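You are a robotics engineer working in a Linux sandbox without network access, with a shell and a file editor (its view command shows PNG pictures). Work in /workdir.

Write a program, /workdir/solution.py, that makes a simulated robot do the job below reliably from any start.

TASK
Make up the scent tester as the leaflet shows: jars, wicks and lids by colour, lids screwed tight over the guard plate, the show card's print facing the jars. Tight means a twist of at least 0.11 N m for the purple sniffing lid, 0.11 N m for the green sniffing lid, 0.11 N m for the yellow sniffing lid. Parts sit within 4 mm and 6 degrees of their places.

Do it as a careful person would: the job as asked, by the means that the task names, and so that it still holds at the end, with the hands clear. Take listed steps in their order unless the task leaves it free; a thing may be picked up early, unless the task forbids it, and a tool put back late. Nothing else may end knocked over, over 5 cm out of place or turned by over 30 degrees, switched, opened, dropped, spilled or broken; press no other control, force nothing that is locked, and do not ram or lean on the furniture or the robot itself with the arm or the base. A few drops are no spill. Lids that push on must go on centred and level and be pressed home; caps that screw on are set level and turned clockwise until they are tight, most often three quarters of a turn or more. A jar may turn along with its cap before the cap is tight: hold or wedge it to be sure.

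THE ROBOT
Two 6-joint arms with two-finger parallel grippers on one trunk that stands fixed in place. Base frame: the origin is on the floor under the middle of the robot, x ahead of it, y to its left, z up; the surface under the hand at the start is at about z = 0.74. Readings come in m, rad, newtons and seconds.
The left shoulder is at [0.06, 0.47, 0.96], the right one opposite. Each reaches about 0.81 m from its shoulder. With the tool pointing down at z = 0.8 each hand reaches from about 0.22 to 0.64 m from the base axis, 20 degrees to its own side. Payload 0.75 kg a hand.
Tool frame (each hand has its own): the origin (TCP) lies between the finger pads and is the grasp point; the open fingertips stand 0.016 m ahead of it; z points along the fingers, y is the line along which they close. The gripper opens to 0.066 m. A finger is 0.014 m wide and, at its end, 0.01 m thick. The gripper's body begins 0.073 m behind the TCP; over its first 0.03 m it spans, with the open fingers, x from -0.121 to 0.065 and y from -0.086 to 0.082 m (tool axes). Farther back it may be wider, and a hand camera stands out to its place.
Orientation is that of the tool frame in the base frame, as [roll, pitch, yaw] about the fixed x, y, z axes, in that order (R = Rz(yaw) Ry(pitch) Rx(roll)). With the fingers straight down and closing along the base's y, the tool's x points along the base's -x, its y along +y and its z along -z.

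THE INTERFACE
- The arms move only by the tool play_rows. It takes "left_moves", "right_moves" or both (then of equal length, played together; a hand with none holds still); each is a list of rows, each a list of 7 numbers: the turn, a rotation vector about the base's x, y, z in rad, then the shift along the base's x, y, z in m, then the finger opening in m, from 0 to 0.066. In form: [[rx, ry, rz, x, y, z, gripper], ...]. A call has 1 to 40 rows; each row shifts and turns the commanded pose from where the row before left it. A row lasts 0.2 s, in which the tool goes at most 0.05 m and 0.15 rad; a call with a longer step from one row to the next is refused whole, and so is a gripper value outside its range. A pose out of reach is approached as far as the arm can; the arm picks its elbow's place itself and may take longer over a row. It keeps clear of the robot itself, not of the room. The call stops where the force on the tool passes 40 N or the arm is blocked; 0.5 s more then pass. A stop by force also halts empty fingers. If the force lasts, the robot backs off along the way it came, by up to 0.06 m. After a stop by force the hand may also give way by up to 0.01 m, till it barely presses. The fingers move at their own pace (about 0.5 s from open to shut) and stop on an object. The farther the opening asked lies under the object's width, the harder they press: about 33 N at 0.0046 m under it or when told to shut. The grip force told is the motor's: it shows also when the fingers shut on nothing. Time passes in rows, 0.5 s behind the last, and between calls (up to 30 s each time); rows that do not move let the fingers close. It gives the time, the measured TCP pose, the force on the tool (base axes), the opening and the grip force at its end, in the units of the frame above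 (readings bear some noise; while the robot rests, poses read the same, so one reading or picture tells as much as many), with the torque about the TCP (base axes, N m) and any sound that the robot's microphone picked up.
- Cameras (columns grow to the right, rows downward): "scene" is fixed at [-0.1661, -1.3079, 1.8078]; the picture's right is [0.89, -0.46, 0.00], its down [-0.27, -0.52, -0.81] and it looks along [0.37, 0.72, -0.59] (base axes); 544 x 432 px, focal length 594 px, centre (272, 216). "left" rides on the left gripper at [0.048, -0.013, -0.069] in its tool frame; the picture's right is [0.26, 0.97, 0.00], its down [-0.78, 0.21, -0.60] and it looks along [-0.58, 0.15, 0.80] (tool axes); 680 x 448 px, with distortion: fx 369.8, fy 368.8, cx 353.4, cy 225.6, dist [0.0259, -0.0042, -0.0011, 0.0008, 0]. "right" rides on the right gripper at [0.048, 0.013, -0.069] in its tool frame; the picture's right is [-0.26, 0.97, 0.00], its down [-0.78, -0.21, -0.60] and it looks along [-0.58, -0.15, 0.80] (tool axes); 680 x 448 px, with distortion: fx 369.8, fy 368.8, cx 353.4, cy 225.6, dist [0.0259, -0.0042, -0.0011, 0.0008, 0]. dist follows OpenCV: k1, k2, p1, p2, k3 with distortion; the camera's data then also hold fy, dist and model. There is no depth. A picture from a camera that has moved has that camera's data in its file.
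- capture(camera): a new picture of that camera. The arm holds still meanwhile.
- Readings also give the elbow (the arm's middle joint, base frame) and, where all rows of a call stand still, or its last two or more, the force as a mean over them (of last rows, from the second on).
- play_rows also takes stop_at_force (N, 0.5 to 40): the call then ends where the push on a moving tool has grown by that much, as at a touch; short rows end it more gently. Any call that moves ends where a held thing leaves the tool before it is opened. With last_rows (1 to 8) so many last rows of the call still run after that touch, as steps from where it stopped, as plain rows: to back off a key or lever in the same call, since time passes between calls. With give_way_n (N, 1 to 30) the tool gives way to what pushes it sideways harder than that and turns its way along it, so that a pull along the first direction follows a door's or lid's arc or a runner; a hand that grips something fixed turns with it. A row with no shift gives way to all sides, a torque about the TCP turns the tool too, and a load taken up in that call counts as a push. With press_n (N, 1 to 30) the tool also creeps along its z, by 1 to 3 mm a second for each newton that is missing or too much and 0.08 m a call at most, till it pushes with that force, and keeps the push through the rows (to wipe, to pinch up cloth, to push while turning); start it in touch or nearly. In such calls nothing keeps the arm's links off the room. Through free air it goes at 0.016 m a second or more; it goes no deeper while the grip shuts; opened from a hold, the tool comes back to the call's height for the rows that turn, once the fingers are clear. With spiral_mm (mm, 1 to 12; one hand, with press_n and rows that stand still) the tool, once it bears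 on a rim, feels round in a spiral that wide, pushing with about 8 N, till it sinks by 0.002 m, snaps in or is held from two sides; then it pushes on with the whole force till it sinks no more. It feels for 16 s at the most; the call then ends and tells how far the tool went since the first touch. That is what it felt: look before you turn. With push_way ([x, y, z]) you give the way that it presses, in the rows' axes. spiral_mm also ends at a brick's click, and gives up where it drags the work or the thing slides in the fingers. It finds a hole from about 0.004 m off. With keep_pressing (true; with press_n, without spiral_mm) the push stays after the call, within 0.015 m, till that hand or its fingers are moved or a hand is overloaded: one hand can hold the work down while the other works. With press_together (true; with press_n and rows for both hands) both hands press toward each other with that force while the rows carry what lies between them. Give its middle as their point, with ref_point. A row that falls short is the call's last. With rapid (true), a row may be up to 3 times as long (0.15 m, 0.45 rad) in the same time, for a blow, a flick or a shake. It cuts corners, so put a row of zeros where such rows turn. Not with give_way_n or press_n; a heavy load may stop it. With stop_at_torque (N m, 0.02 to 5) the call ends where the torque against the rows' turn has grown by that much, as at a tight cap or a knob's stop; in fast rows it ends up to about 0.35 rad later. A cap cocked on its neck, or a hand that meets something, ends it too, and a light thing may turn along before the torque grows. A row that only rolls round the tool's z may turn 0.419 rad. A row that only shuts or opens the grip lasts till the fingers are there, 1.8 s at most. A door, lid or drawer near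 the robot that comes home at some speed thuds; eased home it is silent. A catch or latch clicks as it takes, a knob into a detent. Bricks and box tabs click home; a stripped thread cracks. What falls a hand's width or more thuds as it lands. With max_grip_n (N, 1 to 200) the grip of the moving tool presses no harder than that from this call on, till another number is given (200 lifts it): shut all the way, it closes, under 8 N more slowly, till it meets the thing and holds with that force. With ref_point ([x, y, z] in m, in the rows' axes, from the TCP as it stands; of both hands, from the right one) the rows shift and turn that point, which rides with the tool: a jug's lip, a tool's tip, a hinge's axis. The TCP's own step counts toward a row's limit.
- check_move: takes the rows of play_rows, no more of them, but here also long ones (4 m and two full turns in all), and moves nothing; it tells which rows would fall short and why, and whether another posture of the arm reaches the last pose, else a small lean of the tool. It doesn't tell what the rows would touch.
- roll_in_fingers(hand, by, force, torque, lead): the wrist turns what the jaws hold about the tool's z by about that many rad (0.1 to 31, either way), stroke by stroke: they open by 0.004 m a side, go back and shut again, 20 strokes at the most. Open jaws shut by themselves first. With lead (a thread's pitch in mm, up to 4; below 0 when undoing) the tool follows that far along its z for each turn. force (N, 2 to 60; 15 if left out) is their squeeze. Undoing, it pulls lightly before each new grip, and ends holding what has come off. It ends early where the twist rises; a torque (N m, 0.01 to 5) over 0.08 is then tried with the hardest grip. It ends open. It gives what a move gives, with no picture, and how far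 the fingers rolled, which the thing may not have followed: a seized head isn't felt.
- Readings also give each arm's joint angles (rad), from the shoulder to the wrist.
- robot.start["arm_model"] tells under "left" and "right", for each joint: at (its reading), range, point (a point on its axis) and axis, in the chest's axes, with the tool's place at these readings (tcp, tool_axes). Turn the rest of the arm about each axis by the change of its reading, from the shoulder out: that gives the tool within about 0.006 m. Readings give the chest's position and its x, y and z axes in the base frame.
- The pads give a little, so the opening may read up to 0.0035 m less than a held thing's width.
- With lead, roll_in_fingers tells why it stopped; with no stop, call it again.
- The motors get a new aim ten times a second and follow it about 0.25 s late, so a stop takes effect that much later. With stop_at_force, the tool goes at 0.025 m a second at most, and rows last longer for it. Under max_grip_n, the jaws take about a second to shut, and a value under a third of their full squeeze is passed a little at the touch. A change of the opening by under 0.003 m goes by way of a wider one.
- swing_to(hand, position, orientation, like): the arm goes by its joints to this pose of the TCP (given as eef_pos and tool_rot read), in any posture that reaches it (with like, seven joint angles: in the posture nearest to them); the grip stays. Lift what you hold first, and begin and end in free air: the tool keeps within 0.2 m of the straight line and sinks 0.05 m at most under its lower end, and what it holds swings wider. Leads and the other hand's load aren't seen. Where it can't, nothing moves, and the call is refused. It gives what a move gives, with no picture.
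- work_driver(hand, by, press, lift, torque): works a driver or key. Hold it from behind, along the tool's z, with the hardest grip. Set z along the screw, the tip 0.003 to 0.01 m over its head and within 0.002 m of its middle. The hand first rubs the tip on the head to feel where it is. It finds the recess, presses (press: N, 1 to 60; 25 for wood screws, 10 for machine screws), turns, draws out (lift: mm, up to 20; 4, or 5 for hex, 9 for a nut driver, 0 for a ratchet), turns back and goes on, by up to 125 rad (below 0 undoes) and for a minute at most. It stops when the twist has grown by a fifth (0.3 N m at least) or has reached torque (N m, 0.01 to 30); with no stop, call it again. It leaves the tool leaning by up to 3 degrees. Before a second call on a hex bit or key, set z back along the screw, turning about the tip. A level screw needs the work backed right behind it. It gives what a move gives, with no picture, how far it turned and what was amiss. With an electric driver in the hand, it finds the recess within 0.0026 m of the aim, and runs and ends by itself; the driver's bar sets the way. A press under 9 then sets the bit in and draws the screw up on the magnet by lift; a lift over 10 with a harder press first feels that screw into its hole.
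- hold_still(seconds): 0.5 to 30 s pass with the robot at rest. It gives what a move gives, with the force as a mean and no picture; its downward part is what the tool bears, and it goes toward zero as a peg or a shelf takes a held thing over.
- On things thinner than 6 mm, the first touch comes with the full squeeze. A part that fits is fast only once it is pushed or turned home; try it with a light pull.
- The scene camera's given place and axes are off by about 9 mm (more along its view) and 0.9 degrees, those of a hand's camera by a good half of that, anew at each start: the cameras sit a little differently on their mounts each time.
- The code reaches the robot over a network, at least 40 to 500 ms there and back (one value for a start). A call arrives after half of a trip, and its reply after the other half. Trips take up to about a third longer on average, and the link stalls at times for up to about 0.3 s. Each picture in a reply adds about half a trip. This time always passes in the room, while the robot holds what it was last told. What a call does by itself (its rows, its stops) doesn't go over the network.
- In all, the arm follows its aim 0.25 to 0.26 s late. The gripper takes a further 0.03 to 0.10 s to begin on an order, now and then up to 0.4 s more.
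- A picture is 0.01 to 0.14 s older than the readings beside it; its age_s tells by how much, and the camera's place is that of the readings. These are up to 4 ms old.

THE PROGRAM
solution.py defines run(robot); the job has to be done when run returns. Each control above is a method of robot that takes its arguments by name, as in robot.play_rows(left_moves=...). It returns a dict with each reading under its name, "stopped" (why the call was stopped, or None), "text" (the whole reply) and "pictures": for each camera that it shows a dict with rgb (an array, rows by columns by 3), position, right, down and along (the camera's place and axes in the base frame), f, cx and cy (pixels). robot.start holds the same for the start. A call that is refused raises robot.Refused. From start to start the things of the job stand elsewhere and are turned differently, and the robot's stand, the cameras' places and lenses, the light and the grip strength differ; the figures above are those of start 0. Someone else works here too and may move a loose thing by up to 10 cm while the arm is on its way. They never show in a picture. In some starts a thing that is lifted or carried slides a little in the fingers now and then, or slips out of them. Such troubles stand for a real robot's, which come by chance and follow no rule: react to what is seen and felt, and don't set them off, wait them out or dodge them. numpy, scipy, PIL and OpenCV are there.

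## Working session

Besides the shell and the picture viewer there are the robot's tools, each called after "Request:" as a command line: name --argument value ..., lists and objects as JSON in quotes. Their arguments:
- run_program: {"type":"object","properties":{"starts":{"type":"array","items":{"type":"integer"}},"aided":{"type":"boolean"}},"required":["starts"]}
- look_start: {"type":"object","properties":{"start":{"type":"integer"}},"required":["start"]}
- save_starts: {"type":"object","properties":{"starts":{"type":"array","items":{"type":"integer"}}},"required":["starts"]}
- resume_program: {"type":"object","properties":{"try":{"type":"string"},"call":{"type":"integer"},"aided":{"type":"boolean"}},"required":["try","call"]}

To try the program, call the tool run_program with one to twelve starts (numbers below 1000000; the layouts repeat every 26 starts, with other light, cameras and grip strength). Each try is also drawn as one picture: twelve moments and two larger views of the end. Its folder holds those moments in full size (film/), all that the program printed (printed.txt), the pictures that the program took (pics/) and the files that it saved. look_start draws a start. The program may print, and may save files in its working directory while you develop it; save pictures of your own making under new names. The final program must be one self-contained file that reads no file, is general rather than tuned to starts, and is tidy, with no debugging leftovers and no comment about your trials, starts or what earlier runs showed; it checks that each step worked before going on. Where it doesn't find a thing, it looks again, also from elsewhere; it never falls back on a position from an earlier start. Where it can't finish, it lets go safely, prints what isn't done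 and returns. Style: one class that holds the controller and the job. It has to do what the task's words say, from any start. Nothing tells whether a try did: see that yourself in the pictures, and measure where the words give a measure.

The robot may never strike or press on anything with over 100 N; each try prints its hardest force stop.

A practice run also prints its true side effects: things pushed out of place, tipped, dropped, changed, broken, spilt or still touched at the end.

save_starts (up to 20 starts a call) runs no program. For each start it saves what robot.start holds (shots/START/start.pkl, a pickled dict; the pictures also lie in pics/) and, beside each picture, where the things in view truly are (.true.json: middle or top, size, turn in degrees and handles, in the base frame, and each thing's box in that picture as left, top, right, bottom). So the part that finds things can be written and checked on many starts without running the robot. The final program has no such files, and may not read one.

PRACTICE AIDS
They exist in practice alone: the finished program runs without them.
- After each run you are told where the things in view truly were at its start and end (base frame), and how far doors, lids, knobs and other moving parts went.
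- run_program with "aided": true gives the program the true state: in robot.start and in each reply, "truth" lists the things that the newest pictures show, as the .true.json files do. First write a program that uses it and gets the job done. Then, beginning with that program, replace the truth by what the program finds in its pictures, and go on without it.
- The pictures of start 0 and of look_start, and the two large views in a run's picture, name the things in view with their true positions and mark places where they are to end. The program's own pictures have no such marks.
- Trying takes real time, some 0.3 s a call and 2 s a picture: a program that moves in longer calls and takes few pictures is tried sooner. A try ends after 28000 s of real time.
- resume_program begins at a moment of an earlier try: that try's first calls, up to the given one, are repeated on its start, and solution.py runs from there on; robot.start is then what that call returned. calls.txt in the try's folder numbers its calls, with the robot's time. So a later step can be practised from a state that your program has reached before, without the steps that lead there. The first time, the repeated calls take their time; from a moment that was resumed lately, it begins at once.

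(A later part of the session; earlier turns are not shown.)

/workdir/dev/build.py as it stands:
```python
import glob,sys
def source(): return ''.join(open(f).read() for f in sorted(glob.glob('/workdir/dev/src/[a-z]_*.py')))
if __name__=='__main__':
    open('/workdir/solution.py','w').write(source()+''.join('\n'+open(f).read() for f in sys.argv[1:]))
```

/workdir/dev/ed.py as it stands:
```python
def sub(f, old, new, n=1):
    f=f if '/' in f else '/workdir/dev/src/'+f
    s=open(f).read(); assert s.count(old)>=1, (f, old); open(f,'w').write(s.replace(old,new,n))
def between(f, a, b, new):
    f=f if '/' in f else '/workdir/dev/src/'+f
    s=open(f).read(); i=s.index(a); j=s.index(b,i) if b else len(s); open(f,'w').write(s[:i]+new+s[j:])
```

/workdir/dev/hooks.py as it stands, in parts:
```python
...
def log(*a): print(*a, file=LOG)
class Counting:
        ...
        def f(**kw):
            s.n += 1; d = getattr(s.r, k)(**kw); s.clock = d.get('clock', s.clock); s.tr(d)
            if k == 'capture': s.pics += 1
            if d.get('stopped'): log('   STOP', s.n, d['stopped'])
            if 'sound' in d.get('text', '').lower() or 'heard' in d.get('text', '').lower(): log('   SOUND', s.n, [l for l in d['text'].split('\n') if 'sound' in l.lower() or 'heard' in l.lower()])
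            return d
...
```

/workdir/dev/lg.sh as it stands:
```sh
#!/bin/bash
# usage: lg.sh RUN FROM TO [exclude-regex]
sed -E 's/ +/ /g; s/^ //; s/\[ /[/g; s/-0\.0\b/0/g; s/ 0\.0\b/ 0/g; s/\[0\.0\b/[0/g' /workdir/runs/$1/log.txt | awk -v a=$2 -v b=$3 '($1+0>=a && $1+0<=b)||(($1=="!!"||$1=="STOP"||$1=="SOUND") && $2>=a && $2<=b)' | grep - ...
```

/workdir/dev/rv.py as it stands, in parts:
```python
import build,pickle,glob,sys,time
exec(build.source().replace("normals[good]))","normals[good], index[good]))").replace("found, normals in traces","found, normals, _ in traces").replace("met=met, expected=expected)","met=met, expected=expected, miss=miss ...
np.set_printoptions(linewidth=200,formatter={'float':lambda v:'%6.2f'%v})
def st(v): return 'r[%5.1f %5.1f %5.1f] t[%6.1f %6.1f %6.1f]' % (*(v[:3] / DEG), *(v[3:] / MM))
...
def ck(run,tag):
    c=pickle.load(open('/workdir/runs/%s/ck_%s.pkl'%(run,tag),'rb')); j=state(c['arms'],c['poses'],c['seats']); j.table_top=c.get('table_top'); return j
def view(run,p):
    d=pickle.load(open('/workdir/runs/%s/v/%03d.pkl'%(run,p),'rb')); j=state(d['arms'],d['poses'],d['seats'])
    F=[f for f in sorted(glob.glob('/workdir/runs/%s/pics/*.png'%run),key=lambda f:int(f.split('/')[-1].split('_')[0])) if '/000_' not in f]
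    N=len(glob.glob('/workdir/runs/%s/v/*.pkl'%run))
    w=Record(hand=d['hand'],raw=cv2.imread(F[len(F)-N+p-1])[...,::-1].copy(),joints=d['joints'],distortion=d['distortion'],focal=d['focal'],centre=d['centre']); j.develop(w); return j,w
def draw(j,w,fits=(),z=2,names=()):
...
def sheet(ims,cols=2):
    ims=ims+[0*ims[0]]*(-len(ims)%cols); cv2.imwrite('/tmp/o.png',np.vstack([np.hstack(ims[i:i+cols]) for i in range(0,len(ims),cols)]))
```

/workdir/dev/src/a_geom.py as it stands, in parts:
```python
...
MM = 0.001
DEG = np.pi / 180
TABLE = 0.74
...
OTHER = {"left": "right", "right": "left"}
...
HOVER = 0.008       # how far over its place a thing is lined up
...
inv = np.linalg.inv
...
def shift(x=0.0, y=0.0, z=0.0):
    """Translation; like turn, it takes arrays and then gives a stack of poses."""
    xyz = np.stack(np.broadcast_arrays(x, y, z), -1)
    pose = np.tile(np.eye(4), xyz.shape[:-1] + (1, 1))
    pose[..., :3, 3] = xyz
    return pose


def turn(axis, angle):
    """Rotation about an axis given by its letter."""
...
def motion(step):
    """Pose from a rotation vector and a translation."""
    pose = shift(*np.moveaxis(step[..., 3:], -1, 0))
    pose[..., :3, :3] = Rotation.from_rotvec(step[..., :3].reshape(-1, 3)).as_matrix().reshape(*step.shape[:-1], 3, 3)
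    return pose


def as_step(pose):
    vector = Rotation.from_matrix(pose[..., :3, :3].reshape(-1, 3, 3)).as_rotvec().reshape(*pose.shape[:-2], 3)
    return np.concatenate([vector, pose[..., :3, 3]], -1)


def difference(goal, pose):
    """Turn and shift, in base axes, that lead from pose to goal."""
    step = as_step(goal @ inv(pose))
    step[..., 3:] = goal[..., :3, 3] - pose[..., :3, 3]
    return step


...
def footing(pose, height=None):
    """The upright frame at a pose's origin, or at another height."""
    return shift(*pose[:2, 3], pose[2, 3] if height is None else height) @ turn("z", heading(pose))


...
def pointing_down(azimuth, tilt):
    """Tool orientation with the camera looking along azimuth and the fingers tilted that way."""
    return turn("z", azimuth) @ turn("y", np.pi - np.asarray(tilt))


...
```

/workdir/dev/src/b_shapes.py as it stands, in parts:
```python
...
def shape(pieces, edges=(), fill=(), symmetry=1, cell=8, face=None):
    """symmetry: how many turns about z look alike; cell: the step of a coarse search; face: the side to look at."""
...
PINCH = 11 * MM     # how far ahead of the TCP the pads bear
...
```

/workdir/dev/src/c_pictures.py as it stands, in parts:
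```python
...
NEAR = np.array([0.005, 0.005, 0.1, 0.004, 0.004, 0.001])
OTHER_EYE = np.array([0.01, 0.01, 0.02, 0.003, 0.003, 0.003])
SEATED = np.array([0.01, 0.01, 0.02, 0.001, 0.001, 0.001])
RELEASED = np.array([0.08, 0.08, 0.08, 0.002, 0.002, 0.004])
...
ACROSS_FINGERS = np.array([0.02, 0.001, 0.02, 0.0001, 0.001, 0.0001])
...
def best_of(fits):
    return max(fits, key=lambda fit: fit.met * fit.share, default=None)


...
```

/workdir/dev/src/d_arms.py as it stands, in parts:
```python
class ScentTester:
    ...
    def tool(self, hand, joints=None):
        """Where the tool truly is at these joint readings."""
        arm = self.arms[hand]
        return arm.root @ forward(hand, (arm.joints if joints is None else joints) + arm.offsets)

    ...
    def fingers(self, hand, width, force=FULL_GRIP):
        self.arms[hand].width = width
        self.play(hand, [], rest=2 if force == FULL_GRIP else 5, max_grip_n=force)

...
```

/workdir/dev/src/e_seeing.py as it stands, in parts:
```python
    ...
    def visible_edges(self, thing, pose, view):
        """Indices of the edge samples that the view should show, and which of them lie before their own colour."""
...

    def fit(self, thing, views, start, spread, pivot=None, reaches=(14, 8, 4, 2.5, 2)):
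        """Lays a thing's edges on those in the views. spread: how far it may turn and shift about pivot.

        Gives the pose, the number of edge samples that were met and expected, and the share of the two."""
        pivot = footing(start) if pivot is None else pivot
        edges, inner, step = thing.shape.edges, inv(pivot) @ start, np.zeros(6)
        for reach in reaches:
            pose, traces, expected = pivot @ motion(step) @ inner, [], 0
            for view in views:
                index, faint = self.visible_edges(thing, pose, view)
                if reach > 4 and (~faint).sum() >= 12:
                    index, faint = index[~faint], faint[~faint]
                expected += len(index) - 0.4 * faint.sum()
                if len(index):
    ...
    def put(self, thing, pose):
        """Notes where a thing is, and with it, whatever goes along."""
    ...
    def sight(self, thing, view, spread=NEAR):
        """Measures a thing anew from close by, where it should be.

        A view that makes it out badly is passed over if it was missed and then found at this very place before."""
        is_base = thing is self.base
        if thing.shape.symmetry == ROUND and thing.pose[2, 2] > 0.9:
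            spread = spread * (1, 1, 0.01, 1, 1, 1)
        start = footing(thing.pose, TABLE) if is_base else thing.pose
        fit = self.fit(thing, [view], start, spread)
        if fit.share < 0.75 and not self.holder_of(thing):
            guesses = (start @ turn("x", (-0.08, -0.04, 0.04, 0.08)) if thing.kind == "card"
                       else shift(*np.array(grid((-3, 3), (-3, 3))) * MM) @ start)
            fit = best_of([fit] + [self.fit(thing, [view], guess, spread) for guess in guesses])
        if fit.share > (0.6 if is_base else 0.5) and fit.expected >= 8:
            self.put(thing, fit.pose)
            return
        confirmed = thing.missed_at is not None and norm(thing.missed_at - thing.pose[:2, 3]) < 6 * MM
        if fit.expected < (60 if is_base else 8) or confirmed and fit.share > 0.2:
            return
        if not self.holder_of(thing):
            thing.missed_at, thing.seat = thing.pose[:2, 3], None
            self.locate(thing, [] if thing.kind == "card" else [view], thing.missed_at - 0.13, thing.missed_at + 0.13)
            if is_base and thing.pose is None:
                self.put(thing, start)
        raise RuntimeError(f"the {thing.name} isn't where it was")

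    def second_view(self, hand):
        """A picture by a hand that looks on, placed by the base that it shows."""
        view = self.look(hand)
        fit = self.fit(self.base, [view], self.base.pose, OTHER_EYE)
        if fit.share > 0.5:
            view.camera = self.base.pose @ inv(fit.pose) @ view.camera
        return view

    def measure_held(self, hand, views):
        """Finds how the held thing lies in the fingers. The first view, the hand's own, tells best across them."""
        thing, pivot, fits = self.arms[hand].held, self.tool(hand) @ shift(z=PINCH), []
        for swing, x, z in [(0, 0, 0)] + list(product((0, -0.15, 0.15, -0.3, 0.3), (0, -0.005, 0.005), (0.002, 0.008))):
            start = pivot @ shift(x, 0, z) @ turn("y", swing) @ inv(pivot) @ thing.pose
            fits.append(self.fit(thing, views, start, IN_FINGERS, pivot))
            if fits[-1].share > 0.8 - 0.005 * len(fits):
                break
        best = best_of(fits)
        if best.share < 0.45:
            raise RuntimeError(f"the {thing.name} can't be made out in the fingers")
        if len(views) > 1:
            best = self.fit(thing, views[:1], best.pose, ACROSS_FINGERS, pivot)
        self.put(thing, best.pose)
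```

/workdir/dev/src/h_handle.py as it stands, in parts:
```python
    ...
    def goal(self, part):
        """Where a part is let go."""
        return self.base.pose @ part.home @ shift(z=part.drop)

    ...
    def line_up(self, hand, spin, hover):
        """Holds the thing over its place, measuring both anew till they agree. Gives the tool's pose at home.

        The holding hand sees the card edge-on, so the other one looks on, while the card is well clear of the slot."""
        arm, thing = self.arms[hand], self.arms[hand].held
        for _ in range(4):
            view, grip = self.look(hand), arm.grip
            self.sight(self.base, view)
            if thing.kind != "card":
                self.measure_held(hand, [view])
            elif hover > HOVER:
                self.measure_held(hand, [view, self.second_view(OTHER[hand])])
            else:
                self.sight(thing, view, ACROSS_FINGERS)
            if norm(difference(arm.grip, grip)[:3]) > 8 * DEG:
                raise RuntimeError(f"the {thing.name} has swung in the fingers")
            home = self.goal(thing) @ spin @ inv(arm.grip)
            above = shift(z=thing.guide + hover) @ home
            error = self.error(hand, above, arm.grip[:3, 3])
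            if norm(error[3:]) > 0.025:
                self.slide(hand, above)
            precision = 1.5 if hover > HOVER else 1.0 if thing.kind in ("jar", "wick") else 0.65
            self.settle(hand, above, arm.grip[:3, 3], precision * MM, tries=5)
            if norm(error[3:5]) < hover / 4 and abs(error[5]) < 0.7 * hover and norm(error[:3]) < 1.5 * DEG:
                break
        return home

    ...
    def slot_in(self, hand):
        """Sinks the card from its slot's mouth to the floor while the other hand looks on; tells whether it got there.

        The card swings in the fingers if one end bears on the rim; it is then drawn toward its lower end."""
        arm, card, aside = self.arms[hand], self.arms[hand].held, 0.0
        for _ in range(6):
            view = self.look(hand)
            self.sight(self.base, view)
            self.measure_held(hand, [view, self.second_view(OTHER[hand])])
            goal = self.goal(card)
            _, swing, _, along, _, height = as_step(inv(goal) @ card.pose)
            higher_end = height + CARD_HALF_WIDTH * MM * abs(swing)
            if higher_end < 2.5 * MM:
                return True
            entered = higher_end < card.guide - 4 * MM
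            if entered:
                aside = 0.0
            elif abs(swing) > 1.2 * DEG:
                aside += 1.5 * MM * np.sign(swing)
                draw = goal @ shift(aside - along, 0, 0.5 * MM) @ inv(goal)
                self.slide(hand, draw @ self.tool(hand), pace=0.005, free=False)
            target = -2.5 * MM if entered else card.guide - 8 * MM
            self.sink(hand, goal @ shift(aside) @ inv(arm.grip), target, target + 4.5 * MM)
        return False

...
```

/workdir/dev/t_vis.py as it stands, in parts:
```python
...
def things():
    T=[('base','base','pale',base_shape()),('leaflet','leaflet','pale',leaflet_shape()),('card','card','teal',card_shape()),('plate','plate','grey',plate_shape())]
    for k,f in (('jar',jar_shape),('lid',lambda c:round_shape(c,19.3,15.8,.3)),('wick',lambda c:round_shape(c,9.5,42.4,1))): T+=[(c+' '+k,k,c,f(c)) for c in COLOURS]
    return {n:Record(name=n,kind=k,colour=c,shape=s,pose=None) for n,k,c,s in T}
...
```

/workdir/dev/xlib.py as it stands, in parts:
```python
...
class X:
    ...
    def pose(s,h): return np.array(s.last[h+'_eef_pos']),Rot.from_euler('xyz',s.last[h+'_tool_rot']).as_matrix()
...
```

View /tmp/o.png

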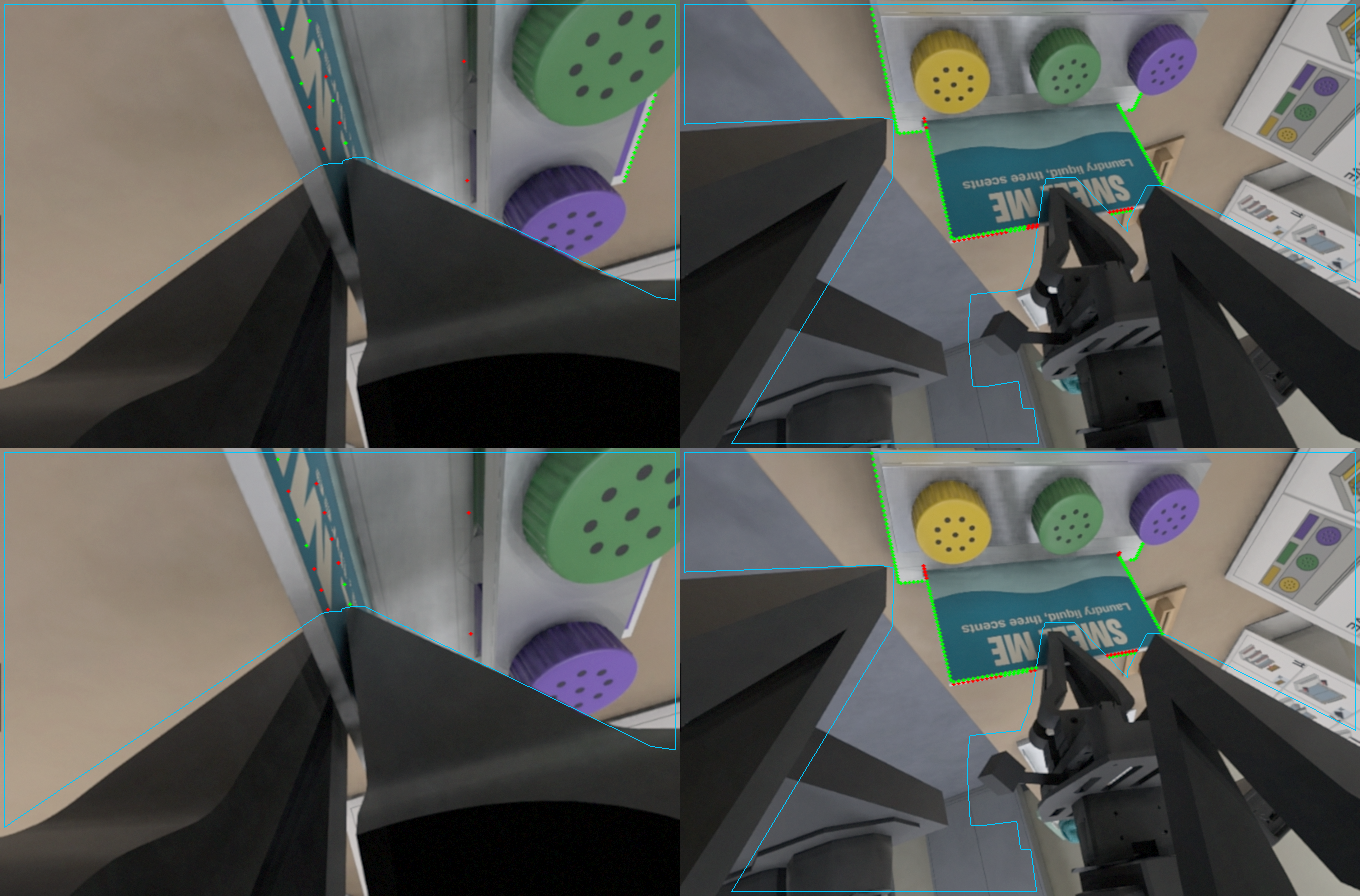

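```bash
cd /workdir/dev; cat > t_x.py <<'E'
from rv import *
r='036_start250'; ims=[]
for p in (121,127,145,148):
    j,w=view(r,p); ims.append(draw(j,w,z=2,names=['card'])[0:500,350:950]); a=j.arms['right']
    print(p,st(as_step(inv(a.given_mount)@a.mount)),st(as_step(inv(a.grip)@shift(z=PINCH)@inv(pointing_down(0,0)))), st(as_step(inv(j.goal(j.things['card']))@j.things['card'].pose)))
sheet(ims,2)
for p in (129,131,133,135,137,139,147,149,151,153,155,157):
    j,w=view(r,p); c=j.things['card']; f=j.fit(j.base,[w],j.base.pose,OTHER_EYE); cam=w.camera; w.camera=j.base.pose@inv(f.pose)@w.camera
    g=j.fit(c,[w],j.goal(c),SEATED); h=j.fit(c,[w],c.pose,RELEASED)
    print(p,'base %.2f/%d'%(f.share,f.met),st(as_step(inv(j.base.pose)@f.pose)),'stored',st(as_step(inv(j.goal(c))@c.pose)),'seated %.2f'%g.share,'free %.2f'%h.share,st(as_step(inv(j.goal(c))@h.pose)))
E
python3 t_x.py | sed -E 's/ +/ /g'
```

```text
121 r[ -0.4 0.2 -0.1] t[ 1.0 -3.6 13.9] r[ 0.0 0.0 180.0] t[ -0.0 0.0 91.0] r[ 0.8 1.2 106.5] t[-208.5 171.7 54.4]
127 r[ -0.4 0.2 -0.1] t[ 1.0 -3.6 13.9] r[ 1.6 3.4 179.7] t[ 1.7 4.2 88.5] r[ 0.1 -0.2 -0.1] t[ -0.1 0.1 22.7]
145 r[ -0.4 0.2 -0.1] t[ 1.0 -3.6 13.9] r[-12.4 -3.9 -179.5] t[ 0.4 4.3 87.4] r[ -0.3 0.2 -0.1] t[ -0.3 -0.3 24.9]
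148 r[ -0.4 0.2 -0.1] t[ 1.0 -3.6 13.9] r[-12.9 -4.1 -178.4] t[ -0.3 3.6 87.4] r[ -0.1 0.1 -0.6] t[ -0.2 -0.3 8.5]
129 base 0.93/81 r[ 0.1 0.0 0.0] t[ 0.3 0.6 -0.5] stored r[ -0.1 0.1 -0.1] t[ -0.3 -0.2 12.4] seated 0.51 free 0.76 r[ -3.9 0.6 -0.1] t[ -0.2 1.9 8.2]
131 base 0.95/124 r[ 0.1 0.1 0.2] t[ -2.0 -0.2 -0.9] stored r[ 0.1 0.0 -0.8] t[ -3.3 1.1 7.7] seated 0.64 free 0.73 r[ -4.1 1.0 -0.1] t[ -0.8 1.6 4.1]
133 base 0.92/123 r[ 0.1 0.1 0.1] t[ -1.9 -0.5 -0.9] stored r[ -0.4 0.4 -1.7] t[ -3.4 1.0 1.8] seated 0.70 free 0.71 r[ -4.4 -0.3 -0.4] t[ 0.1 1.5 -2.6]
135 base 0.83/130 r[ 0.3 0.2 0.1] t[ -5.7 0.0 -0.9] stored r[ -0.0 0.1 -1.3] t[ -6.1 3.6 1.8] seated 0.65 free 0.71 r[ -4.6 -0.1 -0.2] t[ -0.0 2.5 -2.2]
137 base 0.84/132 r[ 0.2 0.2 0.1] t[ -5.8 0.2 -1.1] stored r[ 0.5 -0.1 -1.5] t[ -2.5 4.0 1.2] seated 0.75 free 0.72 r[ -4.4 -0.2 -0.1] t[ -0.2 2.5 -2.5]
139 base 0.86/141 r[ 0.4 0.2 0.2] t[ -5.7 0.2 -1.0] stored r[ 0.0 -0.2 -2.4] t[ -2.6 4.8 1.7] seated 0.66 free 0.71 r[ -5.4 -0.0 -0.1] t[ -0.5 2.7 -2.4]
147 base 1.00/43 r[ -0.0 0.0 0.1] t[ -0.1 -0.1 -0.5] stored r[ -0.1 -0.0 -0.2] t[ -0.8 -0.8 11.9] seated 0.51 free 0.78 r[ -3.7 -0.2 -1.3] t[ -0.2 -0.5 8.6]
149 base 1.00/44 r[ -0.0 0.1 0.1] t[ -0.1 -0.2 -0.1] stored r[ -0.0 0.1 -0.6] t[ -0.2 -0.3 8.5] seated 0.69 free 0.81 r[ -3.7 0.1 -0.7] t[ -1.2 -0.2 4.4]
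151 base 0.98/45 r[ -0.0 -0.0 0.1] t[ -0.0 -0.1 -0.4] stored r[ -0.4 0.3 -1.1] t[ -1.4 -0.0 2.1] seated 0.77 free 0.74 r[ -4.0 -0.2 -0.4] t[ -0.6 0.4 -2.5]
153 base 0.98/45 r[ -0.0 0.0 0.1] t[ -0.3 -0.3 -0.3] stored r[ -0.3 -0.0 -1.2] t[ -0.5 -0.6 1.8] seated 0.79 free 0.82 r[ -3.6 -0.3 -0.8] t[ -0.5 -0.5 -1.9]
155 base 0.98/45 r[ -0.0 0.0 0.2] t[ -0.1 -0.1 -0.5] stored r[ -0.6 0.5 -1.2] t[ -1.2 -0.1 2.4] seated 0.76 free 0.72 r[ -4.4 -0.2 -0.5] t[ -0.3 0.1 -2.4]
157 base 0.98/45 r[ -0.0 -0.0 0.2] t[ 0.1 -0.3 -0.7] stored r[ -0.5 0.6 -1.2] t[ -2.2 -0.4 2.7] seated 0.75 free 0.74 r[ -4.3 -0.2 -0.4] t[ -1.2 0.1 -2.5]
```

View /tmp/o.png

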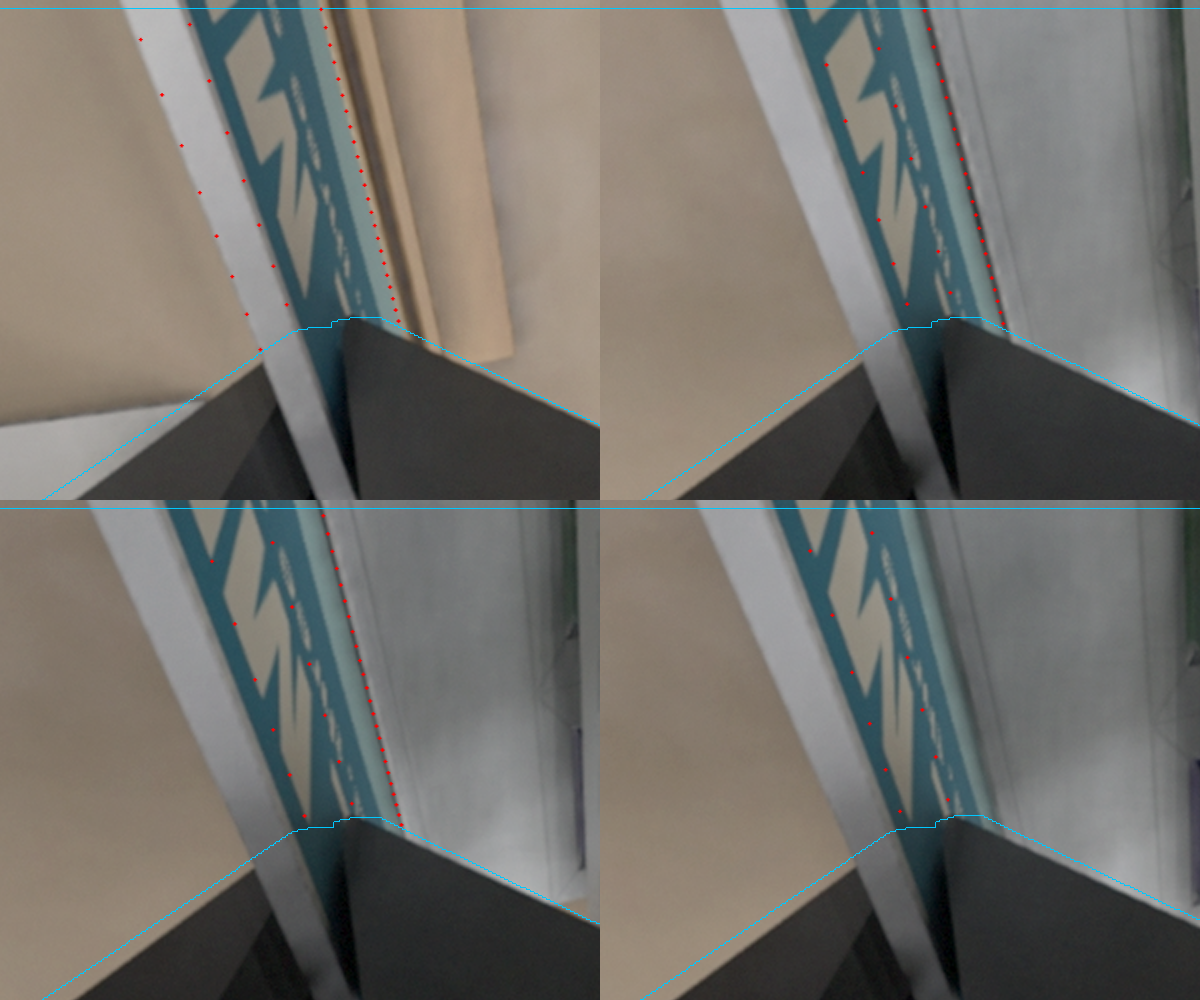

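```bash
cd /workdir/dev; cp -r src src_036; python3 - <<'E'
from ed import *
S,H='e_seeing.py','h_handle.py'
sub(S,'''    def fit(self, thing, views, start, spread, pivot=None, reaches=(14, 8, 4, 2.5, 2)):
        """Lays a thing's edges on those in the views. spread: how far it may turn and shift about pivot.

        Gives''','''    def fit(self, thing, views, start, spread, pivot=None, reaches=(14, 8, 4, 2.5, 2), nudge=(0, 0, 0, 0, 0, 0)):
        """Lays a thing's edges on those in the views. spread: how far it may turn and shift about pivot.

        The search begins a nudge away from start; what the views leave open goes back to start.
        Gives''')
sub(S,'inv(pivot) @ start, np.zeros(6)','inv(pivot) @ start, np.array(nudge, float)')
between(S,'''            guesses = (start @ turn("x"''','''        if fit.share > (0.6 if is_base''','''            nudges = ([(lean, 0, 0, 0, 0, 0) for lean in (-0.08, -0.04, 0.04, 0.08)] if thing.kind == "card"
                      else [(0, 0, 0, x, y, 0) for x, y in product((-3 * MM, 3 * MM), repeat=2)])
            fit = best_of([fit] + [self.fit(thing, [view], start, spread, nudge=nudge) for nudge in nudges])
''')
between(S,'''        if len(views) > 1:
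            best = self.fit(thing, views[:1]''',None,'''        if len(views) > 1 or thing.kind == "card":
            along = as_step(inv(pivot) @ best.pose @ inv(thing.pose) @ pivot) * (0, 1, 0, 1, 0, 1)
            self.put(thing, pivot @ motion(along) @ inv(pivot) @ thing.pose)
            self.measure_across(hand, views[0])
        else:
            self.put(thing, best.pose)

    def measure_across(self, hand, view):
        """Finds how the held thing lies across the fingers, which the hand's own camera tells best."""
        thing, pivot = self.arms[hand].held, self.tool(hand) @ shift(z=PINCH)
        best = best_of([self.fit(thing, [view], thing.pose, ACROSS_FINGERS, pivot, nudge=(0, 0, 0, 0, y * MM, 0))
                        for y in (0, -2, 2)])
        if best.share > 0.45:
            self.put(thing, best.pose)
''')
sub(S,'''"""Finds how the held thing lies in the fingers. The first view, the hand's own, tells best across them."""''','''"""Finds how the held thing lies in the fingers. The first view is the hand's own."""''')
E
cat > t_card3.py <<'E'
import glob,pickle,sys,re,numpy as np,cv2
def env(d):
    src=''.join(open(f).read() for f in sorted(glob.glob('/workdir/dev/%s/[a-z]_*.py'%d)))
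    src=src.replace("normals[good]))","normals[good], index[good]))").replace("found, normals in traces","found, normals, _ in traces").replace("met=met, expected=expected)","met=met, expected=expected, miss=miss, traces=traces)")
    rv=open('/workdir/dev/rv.py').read().split('\n'); g={}; exec('import pickle,glob,sys,time\n'+src+'\n'+'\n'.join(rv[2:]),g); return g
g=env(sys.argv[1]); globals().update({k:v for k,v in g.items() if k[0]!='_'})
for run in sorted(d.split('/')[-1] for pat in sys.argv[2:] for d in glob.glob('/workdir/runs/'+pat)):
    ev=[]
    for l in open('/workdir/runs/%s/log.txt'%run):
        m=re.match(r'\s*\d+ p(\d+)\s+\S+ (measure_held card|sight card|lower card|sink card to -18|plan ======== card.*tilt|fingers 0.0)',l)
        if m: ev.append((int(m.group(1)),m.group(2)))
    grip=None; out=[]; hand=None; pushed=False
    for p,what in ev:
        if what=='lower card': break
        if what.startswith('fingers'): grip=None; out=[]; continue
        if what.startswith('sink'): pushed=True
        if what[:4] in('plan','sink'): continue
        j,w=view(run,p); c=j.things['card']; hs=[h for h,a in j.arms.items() if a.held is c]
        if not hs: continue
        h=hs[0]; a=j.arms[h]
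        if grip is not None: a.grip=grip; c.pose=j.tool(h)@grip
        V=[w]
        if w.hand!=h:
            f=j.fit(j.base,[w],j.base.pose,OTHER_EYE)
            if f.share>0.5: w.camera=j.base.pose@inv(f.pose)@w.camera
            V=[view(run,p-1)[1],w]
        try:
            if what=='sight card':
                if w.hand!=h: continue
                j.sight(j.base,w); j.measure_across(h,w) if hasattr(j,'measure_across') else j.sight(c,w,ACROSS_FINGERS)
            else: j.measure_held(h,V)
        except RuntimeError as e: out.append('ERR')
        grip=a.grip
        f=j.fit(c,V[:1],c.pose,ACROSS_FINGERS*1e-3,reaches=(3,))
        i=j.visible_edges(c,c.pose,V[0])[0]; top=c.shape.edges.point[:,2]>0.109; ok=f.traces[0][4][abs(f.miss)<1.5] if f.expected else np.array([],int)
        s='%d/%d'%(top[ok].sum(),top[i].sum())
        if pushed: e=as_step(inv(j.goal(c))@c.pose); s+='[lean %.1f hi %.1f]'%(e[0]/DEG,(e[5]+.08*abs(e[1]))/MM)
        out.append(s)
    print(run[2:].replace('_start',':'),' '.join(out))
E
(python3 t_card3.py src_036 '03[56]_start*' > /tmp/a.txt &  python3 t_card3.py src '03[56]_start*' > /tmp/b.txt; wait); paste -d'\n' /tmp/a.txt /tmp/b.txt | cut -c1-190
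```

```text
5:208 14/16 12/17 11/17 10/17 11/17 11/17 13/17[lean 0.4 hi -0.2]
5:208 14/16 12/17 13/16 15/16 13/16 11/17 11/17[lean -0.8 hi 0.0]
5:209 7/14 7/17 7/15 7/15 7/15 8/17 7/17[lean -0.4 hi 0.1]
5:209 7/14 7/17 8/15 7/15 7/15 8/17 7/17[lean -0.5 hi -0.0]
5:210 0/1 0/0 0/0 0/0 1/4 1/4[lean 1.0 hi -0.1]
5:210 0/1 0/0 0/0 0/0 0/3 0/0[lean 0.7 hi 1.8]
5:211 20/20 12/23 12/23 11/23 9/23 19/21 20/22[lean 0.1 hi 0.4]
5:211 20/20 22/22 21/21 21/21 18/21 20/22 21/21[lean 0.8 hi 0.4]
5:212 16/16 14/15 14/15 13/15 14/15 14/16 13/16[lean -0.1 hi 1.0]
5:212 16/16 17/17 17/17 14/17 15/17 13/16 13/16[lean 0.8 hi 1.1]
5:213 8/16 8/14 9/15 9/15 8/15 8/15 8/15 8/15[lean 1.0 hi 0.9]
5:213 7/16 8/14 9/15 2/14 8/15 3/15 11/15 11/15[lean -0.1 hi 1.3]
5:216 10/15 8/17 8/17 8/17 9/18 9/18[lean 0.5 hi -0.0]
5:216 10/15 8/17 8/17 8/17 9/18 9/19[lean 0.4 hi -0.1]
5:218 22/26 27/30 26/28 26/29 25/29 26/27 24/25 25/25[lean 0.1 hi 1.1]
5:218 22/26 27/30 26/27 26/27 27/27 26/27 26/27 25/26[lean 3.4 hi 1.2]
5:219 11/15 7/15 8/16 8/16 8/16 8/16 8/17[lean -0.3 hi -0.2]
5:219 11/15 6/15 7/15 8/15 8/15 8/14 9/14[lean 1.4 hi 1.9]
5:220 10/21 9/18 9/18 9/18 2/20 5/21[lean 0.2 hi -1.2]
5:220 10/21 9/18 7/16 9/18 9/18 9/19[lean 1.3 hi -0.5]
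5:225 8/17 12/17 8/17 11/17 6/17 6/17 10/16 10/17[lean -0.0 hi 0.4]
5:225 8/15 14/16 10/17 8/18 12/18 9/18 11/19 10/19[lean 5.8 hi -0.6]
5:230 12/14 15/16 12/14 12/14 12/14 11/15 9/14 9/14[lean -0.1 hi 0.7]
5:230 12/14 15/16 12/14 12/14 12/14 11/15 7/15 9/15[lean 0.4 hi 0.6]
6:240 16/18 12/20 13/20 12/20 16/20 16/20 18/20[lean 1.0 hi -0.1]
6:240 16/18 12/20 14/20 12/20 17/20 16/20 15/20[lean -1.3 hi 0.5]
6:241 18/19 17/19 15/18 15/18 15/18 9/19 8/19 9/18[lean -1.3 hi 1.6]
6:241 18/19 14/20 15/20 15/20 16/20 14/20 14/20 12/20[lean -0.5 hi 0.6]
6:243 13/13 13/13 13/13 13/13 13/13 12/13 12/13[lean 1.5 hi 2.6] 5/13[lean 2.0 hi 5.1] 9/13[lean 1.3 hi 2.4]
6:243 13/13 10/14 8/14 9/14 9/14 9/15 13/14[lean -3.7 hi 2.7] 12/14[lean -5.2 hi 3.0] 8/14[lean -7.2 hi 0.4]
6:247 9/18 9/18 9/18 9/18 9/19 11/21 6/21[lean 0.1 hi 3.7] 10/20[lean 1.0 hi 0.4]
6:247 9/18 9/18 9/18 9/18 9/18 9/17 9/17[lean 2.4 hi 6.0] 9/18[lean 2.0 hi 3.7]
6:248 16/16 13/14 13/14 13/14 12/14 13/14[lean -0.0 hi 0.5]
6:248 16/16 10/14 13/14 13/14 12/14 13/14[lean 1.0 hi 0.8]
6:249 12/12 6/14 7/15 7/15 7/15 7/14 7/14[lean 0.4 hi 0.1]
6:249 7/12 6/14 7/15 7/15 7/13 7/13 8/13[lean 1.4 hi 0.9]
6:250 13/13 7/14 4/12 4/12 4/12 4/14 5/12 7/12[lean 0.6 hi 3.6] 6/12[lean 0.6 hi 3.9] 3/11[lean 1.2 hi 4.2] 6/12[lean 0.5 hi 4.2]
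6:250 13/13 7/14 7/14 7/14 7/14 8/15 7/14 7/14[lean -4.1 hi 1.1] 7/14[lean -4.6 hi 1.1] 9/13[lean -4.5 hi 1.1] 9/12[lean -5.4 hi 1.4]
6:252 16/16 9/16 10/16 11/16 12/16 13/16 13/17[lean -0.1 hi -0.1]
6:252 16/16 9/17 8/17 9/17 12/16 13/16 13/16[lean 1.0 hi 0.1]
6:253 60/64 54/65 55/65 57/65 54/63 54/63 53/63[lean -0.2 hi 0.3]
6:253 60/65 54/65 55/65 57/65 54/63 54/63 52/63[lean -0.1 hi 0.3]
6:254 15/18 9/18 9/18 9/18 11/18 12/18 12/19[lean -0.4 hi 0.6]
6:254 15/18 9/18 9/18 9/18 10/18 10/18 12/19[lean 0.1 hi -0.2]
6:255 8/17 5/17 3/18 3/18 3/18 2/19 8/20[lean -0.0 hi -1.2]
6:255 8/17 8/16 8/16 8/16 8/16 9/20 9/20[lean 1.5 hi -0.4]
6:257 44/48 42/48 41/47 40/47 41/48 40/47 42/48[lean 1.8 hi 0.3]
6:257 44/48 42/48 41/47 40/47 41/48 37/47 36/48[lean -0.5 hi 0.2]
```

```bash
cd /workdir/dev; python3 - <<'E'
from ed import *
S,H='e_seeing.py','h_handle.py'
between(S,'''        if len(views) > 1 or thing.kind == "card":''','''    def measure_across''','''        step = as_step(inv(pivot) @ best.pose @ inv(thing.pose) @ pivot) * (1 if len(views) == 1 else (0, 1, 0, 1, 0, 1))
        self.put(thing, pivot @ motion(step) @ inv(pivot) @ thing.pose)

''')
sub(S,'''"""Finds how the held thing lies in the fingers. The first view is the hand's own."""''','''"""Finds how the held thing lies in the fingers. An onlooker's view may only move it along the pads."""''')
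sub(S,'''        if best.share > 0.45:
            self.put(thing, best.pose)
''','''        if best.share < 0.45 and best.expected >= 8:
            raise RuntimeError(f"the {thing.name} can't be made out in the fingers")
        self.put(thing, best.pose)
''')
sub(H,'''            if thing.kind != "card":
                self.measure_held(hand, [view])
            elif hover > HOVER:
                self.measure_held(hand, [view, self.second_view(OTHER[hand])])
            else:
                self.sight(thing, view, ACROSS_FINGERS)
''','''            if thing.kind != "card":
                self.measure_held(hand, [view])
            else:
                if hover > HOVER:
                    self.measure_held(hand, [view, self.second_view(OTHER[hand])])
                self.measure_across(hand, view)
''')
sub(H,'''arm, card, aside = self.arms[hand], self.arms[hand].held, 0.0''','''arm, card, aside, pushes = self.arms[hand], self.arms[hand].held, 0.0, 0''')
sub(H,'''            if higher_end < 2.5 * MM:''','''            if higher_end < (2.5 + 1.5 * pushes) * MM:''')
sub(H,'''                aside = 0.0
            elif''','''                aside, pushes = 0.0, pushes + 1
            elif''')
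sub(H,'''        The card swings in the fingers if one end bears on the rim; it is then drawn toward its lower end."""''','''        The card swings in the fingers if one end bears on the rim; it is then drawn toward its lower end.
        Once it has been pushed down, it may drop the last of the way."""''')
sub('./t_card3.py',"else: j.measure_held(h,V)","""else:
                j.measure_held(h,V)
                if len(V)>1 and not low and hasattr(j,'measure_across'): j.measure_across(h,V[0])""")
sub('./t_card3.py',"        try:\n","        low|=what=='sight card'\n        try:\n")
sub('./t_card3.py',"pushed=False","pushed=False; low=False")
E
python3 t_card3.py src '035_start*' > /tmp/a.txt &  python3 t_card3.py src '036_start*' > /tmp/b.txt; wait; cat /tmp/a.txt /tmp/b.txt | cut -c1-190
cd /workdir/runs; python3 - <<'E'
import glob,re,numpy as np
D=[]
for f in sorted(glob.glob('03[456]_start*/log.txt')):
    for l in open(f):
        m=re.search(r'wrist_torque (\S+) turned (\S+) g (\S+) p \[\s*(\S+)\s+(\S+)\s+(\S+)\]',l)
        if m: D.append(list(map(float,m.groups())))
D=np.array(D); r=np.hypot(D[:,3],D[:,4]); print(len(r),np.percentile(r,[50,90,99,99.9]),[(t,(r>t).sum()) for t in (2.5,3,3.5,4)]); print(D[r>3.3])
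E
```

```text
5:208 14/16 12/17 12/17 10/17 11/17 8/17 4/17[lean -0.7 hi -0.2]
5:209 7/14 7/17 8/15 7/15 7/15 1/17 0/17[lean -0.7 hi 0.5]
5:210 0/1 0/0 0/0 0/0 0/3 0/0[lean 0.1 hi 1.8]
5:211 20/20 21/22 21/21 21/21 18/21 3/21 21/21[lean 0.6 hi 0.7]
5:212 16/16 17/17 17/17 14/17 0/18 0/18 0/18[lean 1.7 hi -1.3]
5:213 8/16 8/14 9/15 2/14 8/15 3/15 10/15 2/15[lean -0.4 hi 0.9]
5:216 10/15 8/17 8/17 8/17 0/18 0/18[lean -0.3 hi -0.6]
5:218 22/26 27/30 26/27 26/27 27/27 25/27 25/26 23/27[lean 1.5 hi 1.5]
5:219 11/15 6/15 7/15 8/15 8/15 8/14 7/15[lean 0.8 hi 1.4]
5:220 10/21 9/18 7/16 9/18 9/18 0/18[lean 0.6 hi -0.6]
5:225 8/17 12/17 7/18 9/18 12/18 6/18 15/18 11/18[lean 2.6 hi -0.3]
5:230 12/14 15/16 12/14 12/14 12/14 12/15 10/16 10/15[lean 0.2 hi 0.7]
6:240 16/18 12/20 14/20 12/20 16/20 10/20 9/19[lean -1.2 hi 0.6]
6:241 18/19 14/20 15/20 15/20 16/20 4/20 14/20 9/19[lean -0.6 hi 0.6]
6:243 13/13 10/14 8/14 9/14 7/14 0/15 8/13[lean -3.9 hi 2.8] 0/14[lean -5.6 hi 2.7] 0/14[lean -7.2 hi 0.4]
6:247 9/18 9/18 9/18 9/18 0/19 9/18 9/18[lean 1.5 hi 5.3] 0/19[lean 1.5 hi 0.6]
6:248 16/16 10/14 13/14 13/14 7/14 13/14[lean 0.9 hi 0.7]
6:249 12/12 6/13 7/15 7/15 7/13 2/14 7/13[lean 0.8 hi 0.9]
6:250 13/13 7/14 7/14 7/14 7/14 7/15 2/14 0/14[lean -4.1 hi 1.1] 2/14[lean -4.7 hi -0.7] 0/14[lean -4.7 hi -0.9] 0/14[lean -5.8 hi 1.3]
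6:252 16/16 9/17 8/17 9/17 2/17 2/17 5/18[lean 2.2 hi -1.9]
6:253 60/64 53/65 55/65 57/65 54/63 54/63 53/63[lean -0.2 hi 0.3]
6:254 15/18 9/18 9/18 10/18 10/18 11/18 0/19[lean 0.1 hi -0.2]
6:255 8/17 8/16 8/16 8/16 8/16 1/18 8/18[lean 1.1 hi -0.4]
6:257 44/48 42/48 41/47 40/47 41/48 33/45 30/46[lean -0.5 hi 0.2]
2320 [0.71410852 1.3453624  2.27121579 5.10861722] [(2.5, np.int64(16)), (3, np.int64(6)), (3.5, np.int64(6)), (4, np.int64(5))]
[[ 0.37 14.1  13.    4.5  -2.5   3.8 ]
 [ 0.39 13.1  16.    3.5  -0.5  10.7 ]
 [ 0.12 13.7  14.    3.9   0.9   9.1 ]
 [ 0.28 14.   15.    5.   -0.5   9.1 ]
 [ 0.25 14.3  15.    9.2  -2.8  10.2 ]
 [-0.08 14.6   7.   15.8  -7.2  11.  ]]
```

```bash
cd /workdir/dev; ./lg.sh 036_start243 530 565 'fingers|travel|slide|settle|base' | cut -c1-120; sed -i 's/^        out.append(s)$/        if len(sys.argv)>2 and sys.argv[-1]=="v": print(p,what,s,"%d\/%d"%((~top[ok]).sum(),(~top[i]).sum()),st(as_step(inv(j.goal(c))@c.pose)),st(as_step(shift(z=-PINCH)@a.grip@shift(z=.091)@inv(turn("z",np.pi)@pointing_down(0,0))))); IM.append(draw(j,V[0],z=1,names=["card"])[0:250,150:550])\n        out.append(s)/; s/^g=env/IM=[]\ng=env/' t_card3.py; echo 'if IM: sheet(IM[:9],3)' >> t_card3.py; python3 t_card3.py src 036_start243 v | sed -E 's/ +/ /g'
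```

```text
531 p114 measure_held card share 0.97 met 36 n11 r[1.8 -3.5 -1.1] t[1.4 3.2 -0.5]
534 p116 measure_held card share 0.92 met 34 n3 r[0.3 -0.2 -0.3] t[0.2 0.1 0.1]
535 p117 sight card share 0.92 met 34 n2 r[0 0 0] t[0 0 0]
539 p118 sight card share 0.92 met 34 n2 r[0 0.1 0.2] t[-0.3 0 0]
545 p118 sink card to -3 True n=1 (3.0 1.6 0.7) (-1.0 -1.5 -5.9)
547 p120 measure_held card share 0.92 met 12 n16 r[2.2 -0.2 -0.5] t[-0.3 -0.8 0]
548 p120 sink card to -18 True n=0 (3.1 -0.8 -15.0)
550 p122 measure_held card share 0.92 met 12 n33 r[0.8 0 -0.4] t[-5.4 0 0]
552 p122 sink card to -18 True n=1 (1.8 -0.8 -13.9) (1.3 -0.5 -14.3)
554 p124 measure_held card share 0.38 met 5 n33 r[2.0 -0.8 -1.0] t[10.9 0.5 -4.2]
558 p124 sink card to -18 False n=3 (2.2 -1.3 -12.5) (2.2 -1.4 -13.0) (1.5 -1.4 -12.9) (1.6 -1.5 -12.9)
560 p126 measure_held card share 0.62 met 8 n12 r[0.8 0.1 -1.0] t[-5.9 1.1 2.2]
560 p126 lower card True -0.1
565 p127 advance CK card done True cpu 150
112 measure_held card 13/13 26/26 r[ 7.5 -2.0 8.9] t[ 134.2 108.1 55.6] r[ -0.1 18.5 0.9] t[ 0.1 0.4 0.5]
114 measure_held card 10/14 24/24 r[ -0.1 3.7 0.1] t[ -6.2 0.8 37.6] r[ -0.4 15.0 0.8] t[ 1.5 0.0 -0.0]
116 measure_held card 8/14 24/24 r[ -1.7 0.4 -0.2] t[ 0.3 -1.1 35.1] r[ -0.0 14.9 0.2] t[ 1.6 0.2 0.3]
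117 sight card 9/14 24/24 r[ -1.7 0.4 -0.1] t[ 0.2 -1.0 35.1] r[ 0.0 14.9 0.1] t[ 1.6 0.2 0.3]
118 sight card 7/14 22/24 r[ -2.1 0.2 -0.1] t[ 0.5 -0.7 23.7] r[ -0.2 14.9 -0.0] t[ 1.6 0.4 0.3]
120 measure_held card 0/15 0/0 r[ -2.4 -0.2 0.1] t[ 0.8 -1.3 8.2] r[ -0.2 14.9 -0.0] t[ 1.5 0.4 2.0]
122 measure_held card 8/13[lean -3.9 hi 2.8] 0/0 r[ -3.9 -0.8 -2.5] t[ 2.2 -4.9 1.6] r[ -0.2 15.9 -0.0] t[ -4.5 0.4 1.2]
124 measure_held card 0/14[lean -5.6 hi 2.7] 0/0 r[ -5.6 0.9 1.8] t[ 0.9 -6.2 1.5] r[ -0.2 14.3 -0.0] t[ 6.8 0.4 -1.9]
126 measure_held card 0/14[lean -7.2 hi 0.4] 0/0 r[ -7.2 -0.3 -1.2] t[ -4.5 -11.9 0.0] r[ -0.2 14.3 -0.0] t[ 1.0 0.4 1.0]
6:243 13/13 10/14 8/14 9/14 7/14 0/15 8/13[lean -3.9 hi 2.8] 0/14[lean -5.6 hi 2.7] 0/14[lean -7.2 hi 0.4]
```

View /tmp/o.png

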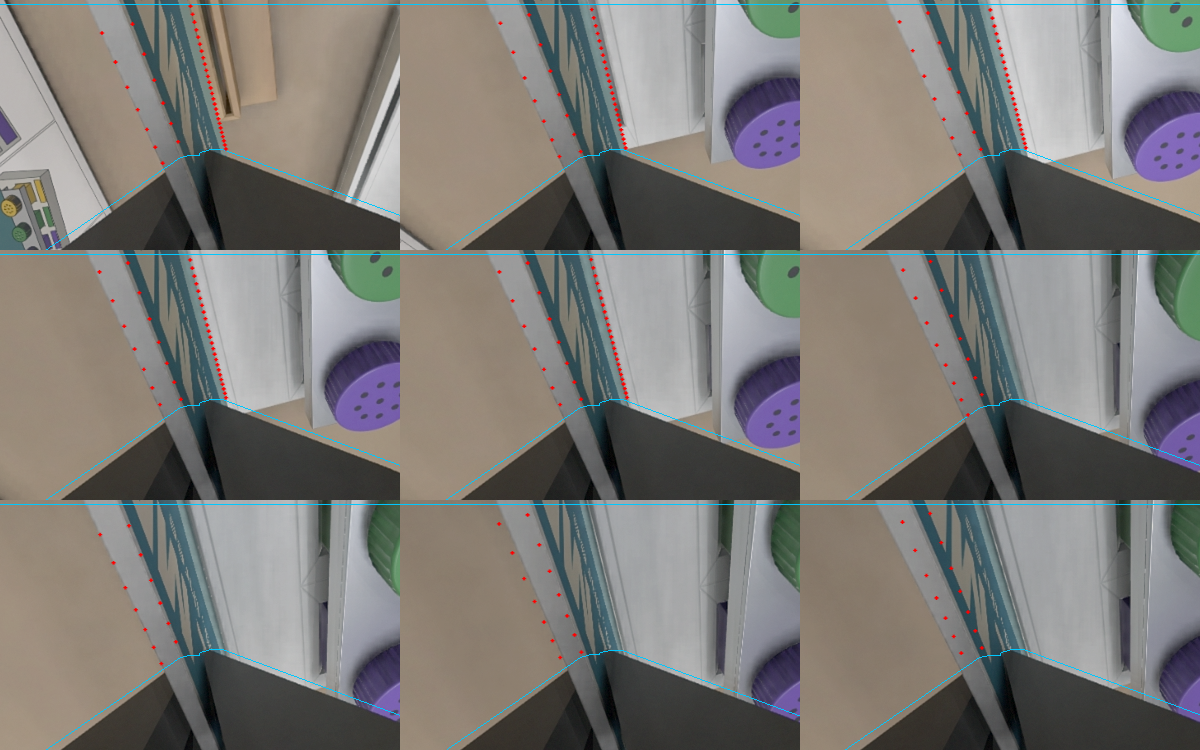

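```bash
cd /workdir/dev; cat > t_x.py <<'E'
from rv import *
import re
for run in sorted(d.split('/')[-1] for d in glob.glob('/workdir/runs/03[56]_start*')):
    for l in open('/workdir/runs/%s/log.txt'%run):
        m=re.match(r'\s*\d+ p(\d+)\s+\S+ sight base share \S+ met \d+ n5',l)
        if not m or run=='036_start250' and int(m.group(1))>139: continue
        p=int(m.group(1)); j,w=view(run,p); b=j.base; start=footing(b.pose,TABLE)
        f=j.fit(b,[w],start,NEAR); g=best_of([j.fit(b,[w],start,NEAR,nudge=(0,0,0,x,y,0)) for x,y in product((-3*MM,3*MM),repeat=2)])
        a=j.arms[w.hand]; s=lambda f:'%.2f/%d (%.1f %.1f %.1f; %.1f)'%(f.share,f.expected,*(difference(f.pose,b.pose)[3:]/MM),difference(f.pose,b.pose)[2]/DEG)
        print(run[2:].replace('_start',':'),p,a.held.kind if a.held else '-',s(f),'|',s(g))
E
python3 t_x.py
```

```text
5:209 115 - 0.72/147 (0.4 -0.7 0.3; -0.1) | 0.72/147 (0.4 -0.7 0.3; -0.1)
5:211 40 jar 0.72/64 (0.6 -0.9 -0.3; -0.0) | 0.72/79 (2.0 -1.2 -1.8; 0.4)
5:212 47 jar 0.66/44 (-0.9 -0.8 1.9; -0.1) | 0.69/42 (-0.9 -0.8 1.9; -0.1)
5:213 41 jar 0.73/55 (0.4 0.7 0.4; -0.2) | 0.73/55 (0.4 0.7 0.4; -0.2)
5:213 83 - 0.00/0 (0.0 0.0 0.3; -0.0) | 0.00/0 (0.0 0.0 0.3; -0.0)
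5:213 93 - 0.00/0 (0.0 0.0 0.0; 0.0) | 0.00/0 (0.0 0.0 0.0; 0.0)
5:218 59 wick 0.69/188 (-1.2 0.6 1.1; 0.0) | 0.88/146 (-0.1 -0.2 0.1; -0.0)
5:218 60 wick 0.75/157 (-1.0 1.2 0.8; 0.1) | 0.75/157 (-1.0 1.2 0.8; 0.1)
5:225 65 - 0.73/56 (-0.2 0.9 0.5; -0.2) | 0.73/56 (-0.2 0.9 0.5; -0.2)
5:225 130 card 0.00/1 (-0.0 0.0 0.0; -0.0) | 0.00/1 (-0.0 0.0 0.0; -0.0)
5:230 119 card 0.00/1 (0.0 0.0 0.0; 0.0) | 0.92/12 (-0.0 -0.4 0.0; -0.1)
6:243 121 card 0.50/2 (0.1 -1.1 -0.0; -0.4) | 0.50/2 (0.1 -1.1 -0.0; -0.4)
6:243 123 card 0.31/13 (-0.4 2.9 0.1; 0.1) | 0.31/13 (-0.4 2.9 0.1; 0.1)
6:243 127 - 0.26/167 (-1.1 3.8 0.1; 0.0) | 0.68/133 (-8.8 3.5 0.3; 0.2)
6:250 93 - 0.50/2 (-1.2 0.4 0.1; -0.4) | 0.92/25 (0.0 0.0 0.1; -0.0)
6:250 134 card 0.00/2 (0.0 -0.0 0.0; -0.0) | 0.83/18 (0.0 0.1 0.0; 0.1)
6:250 136 card 0.50/2 (-0.6 0.2 0.1; -0.2) | 0.50/2 (-0.6 0.2 0.1; -0.2)
6:250 138 card 0.00/2 (0.0 0.0 0.1; 0.0) | 0.00/2 (0.0 0.0 0.1; 0.0)
6:253 57 - 0.69/106 (-0.1 0.0 0.1; 0.0) | 0.69/106 (-0.1 0.0 0.1; 0.0)
```

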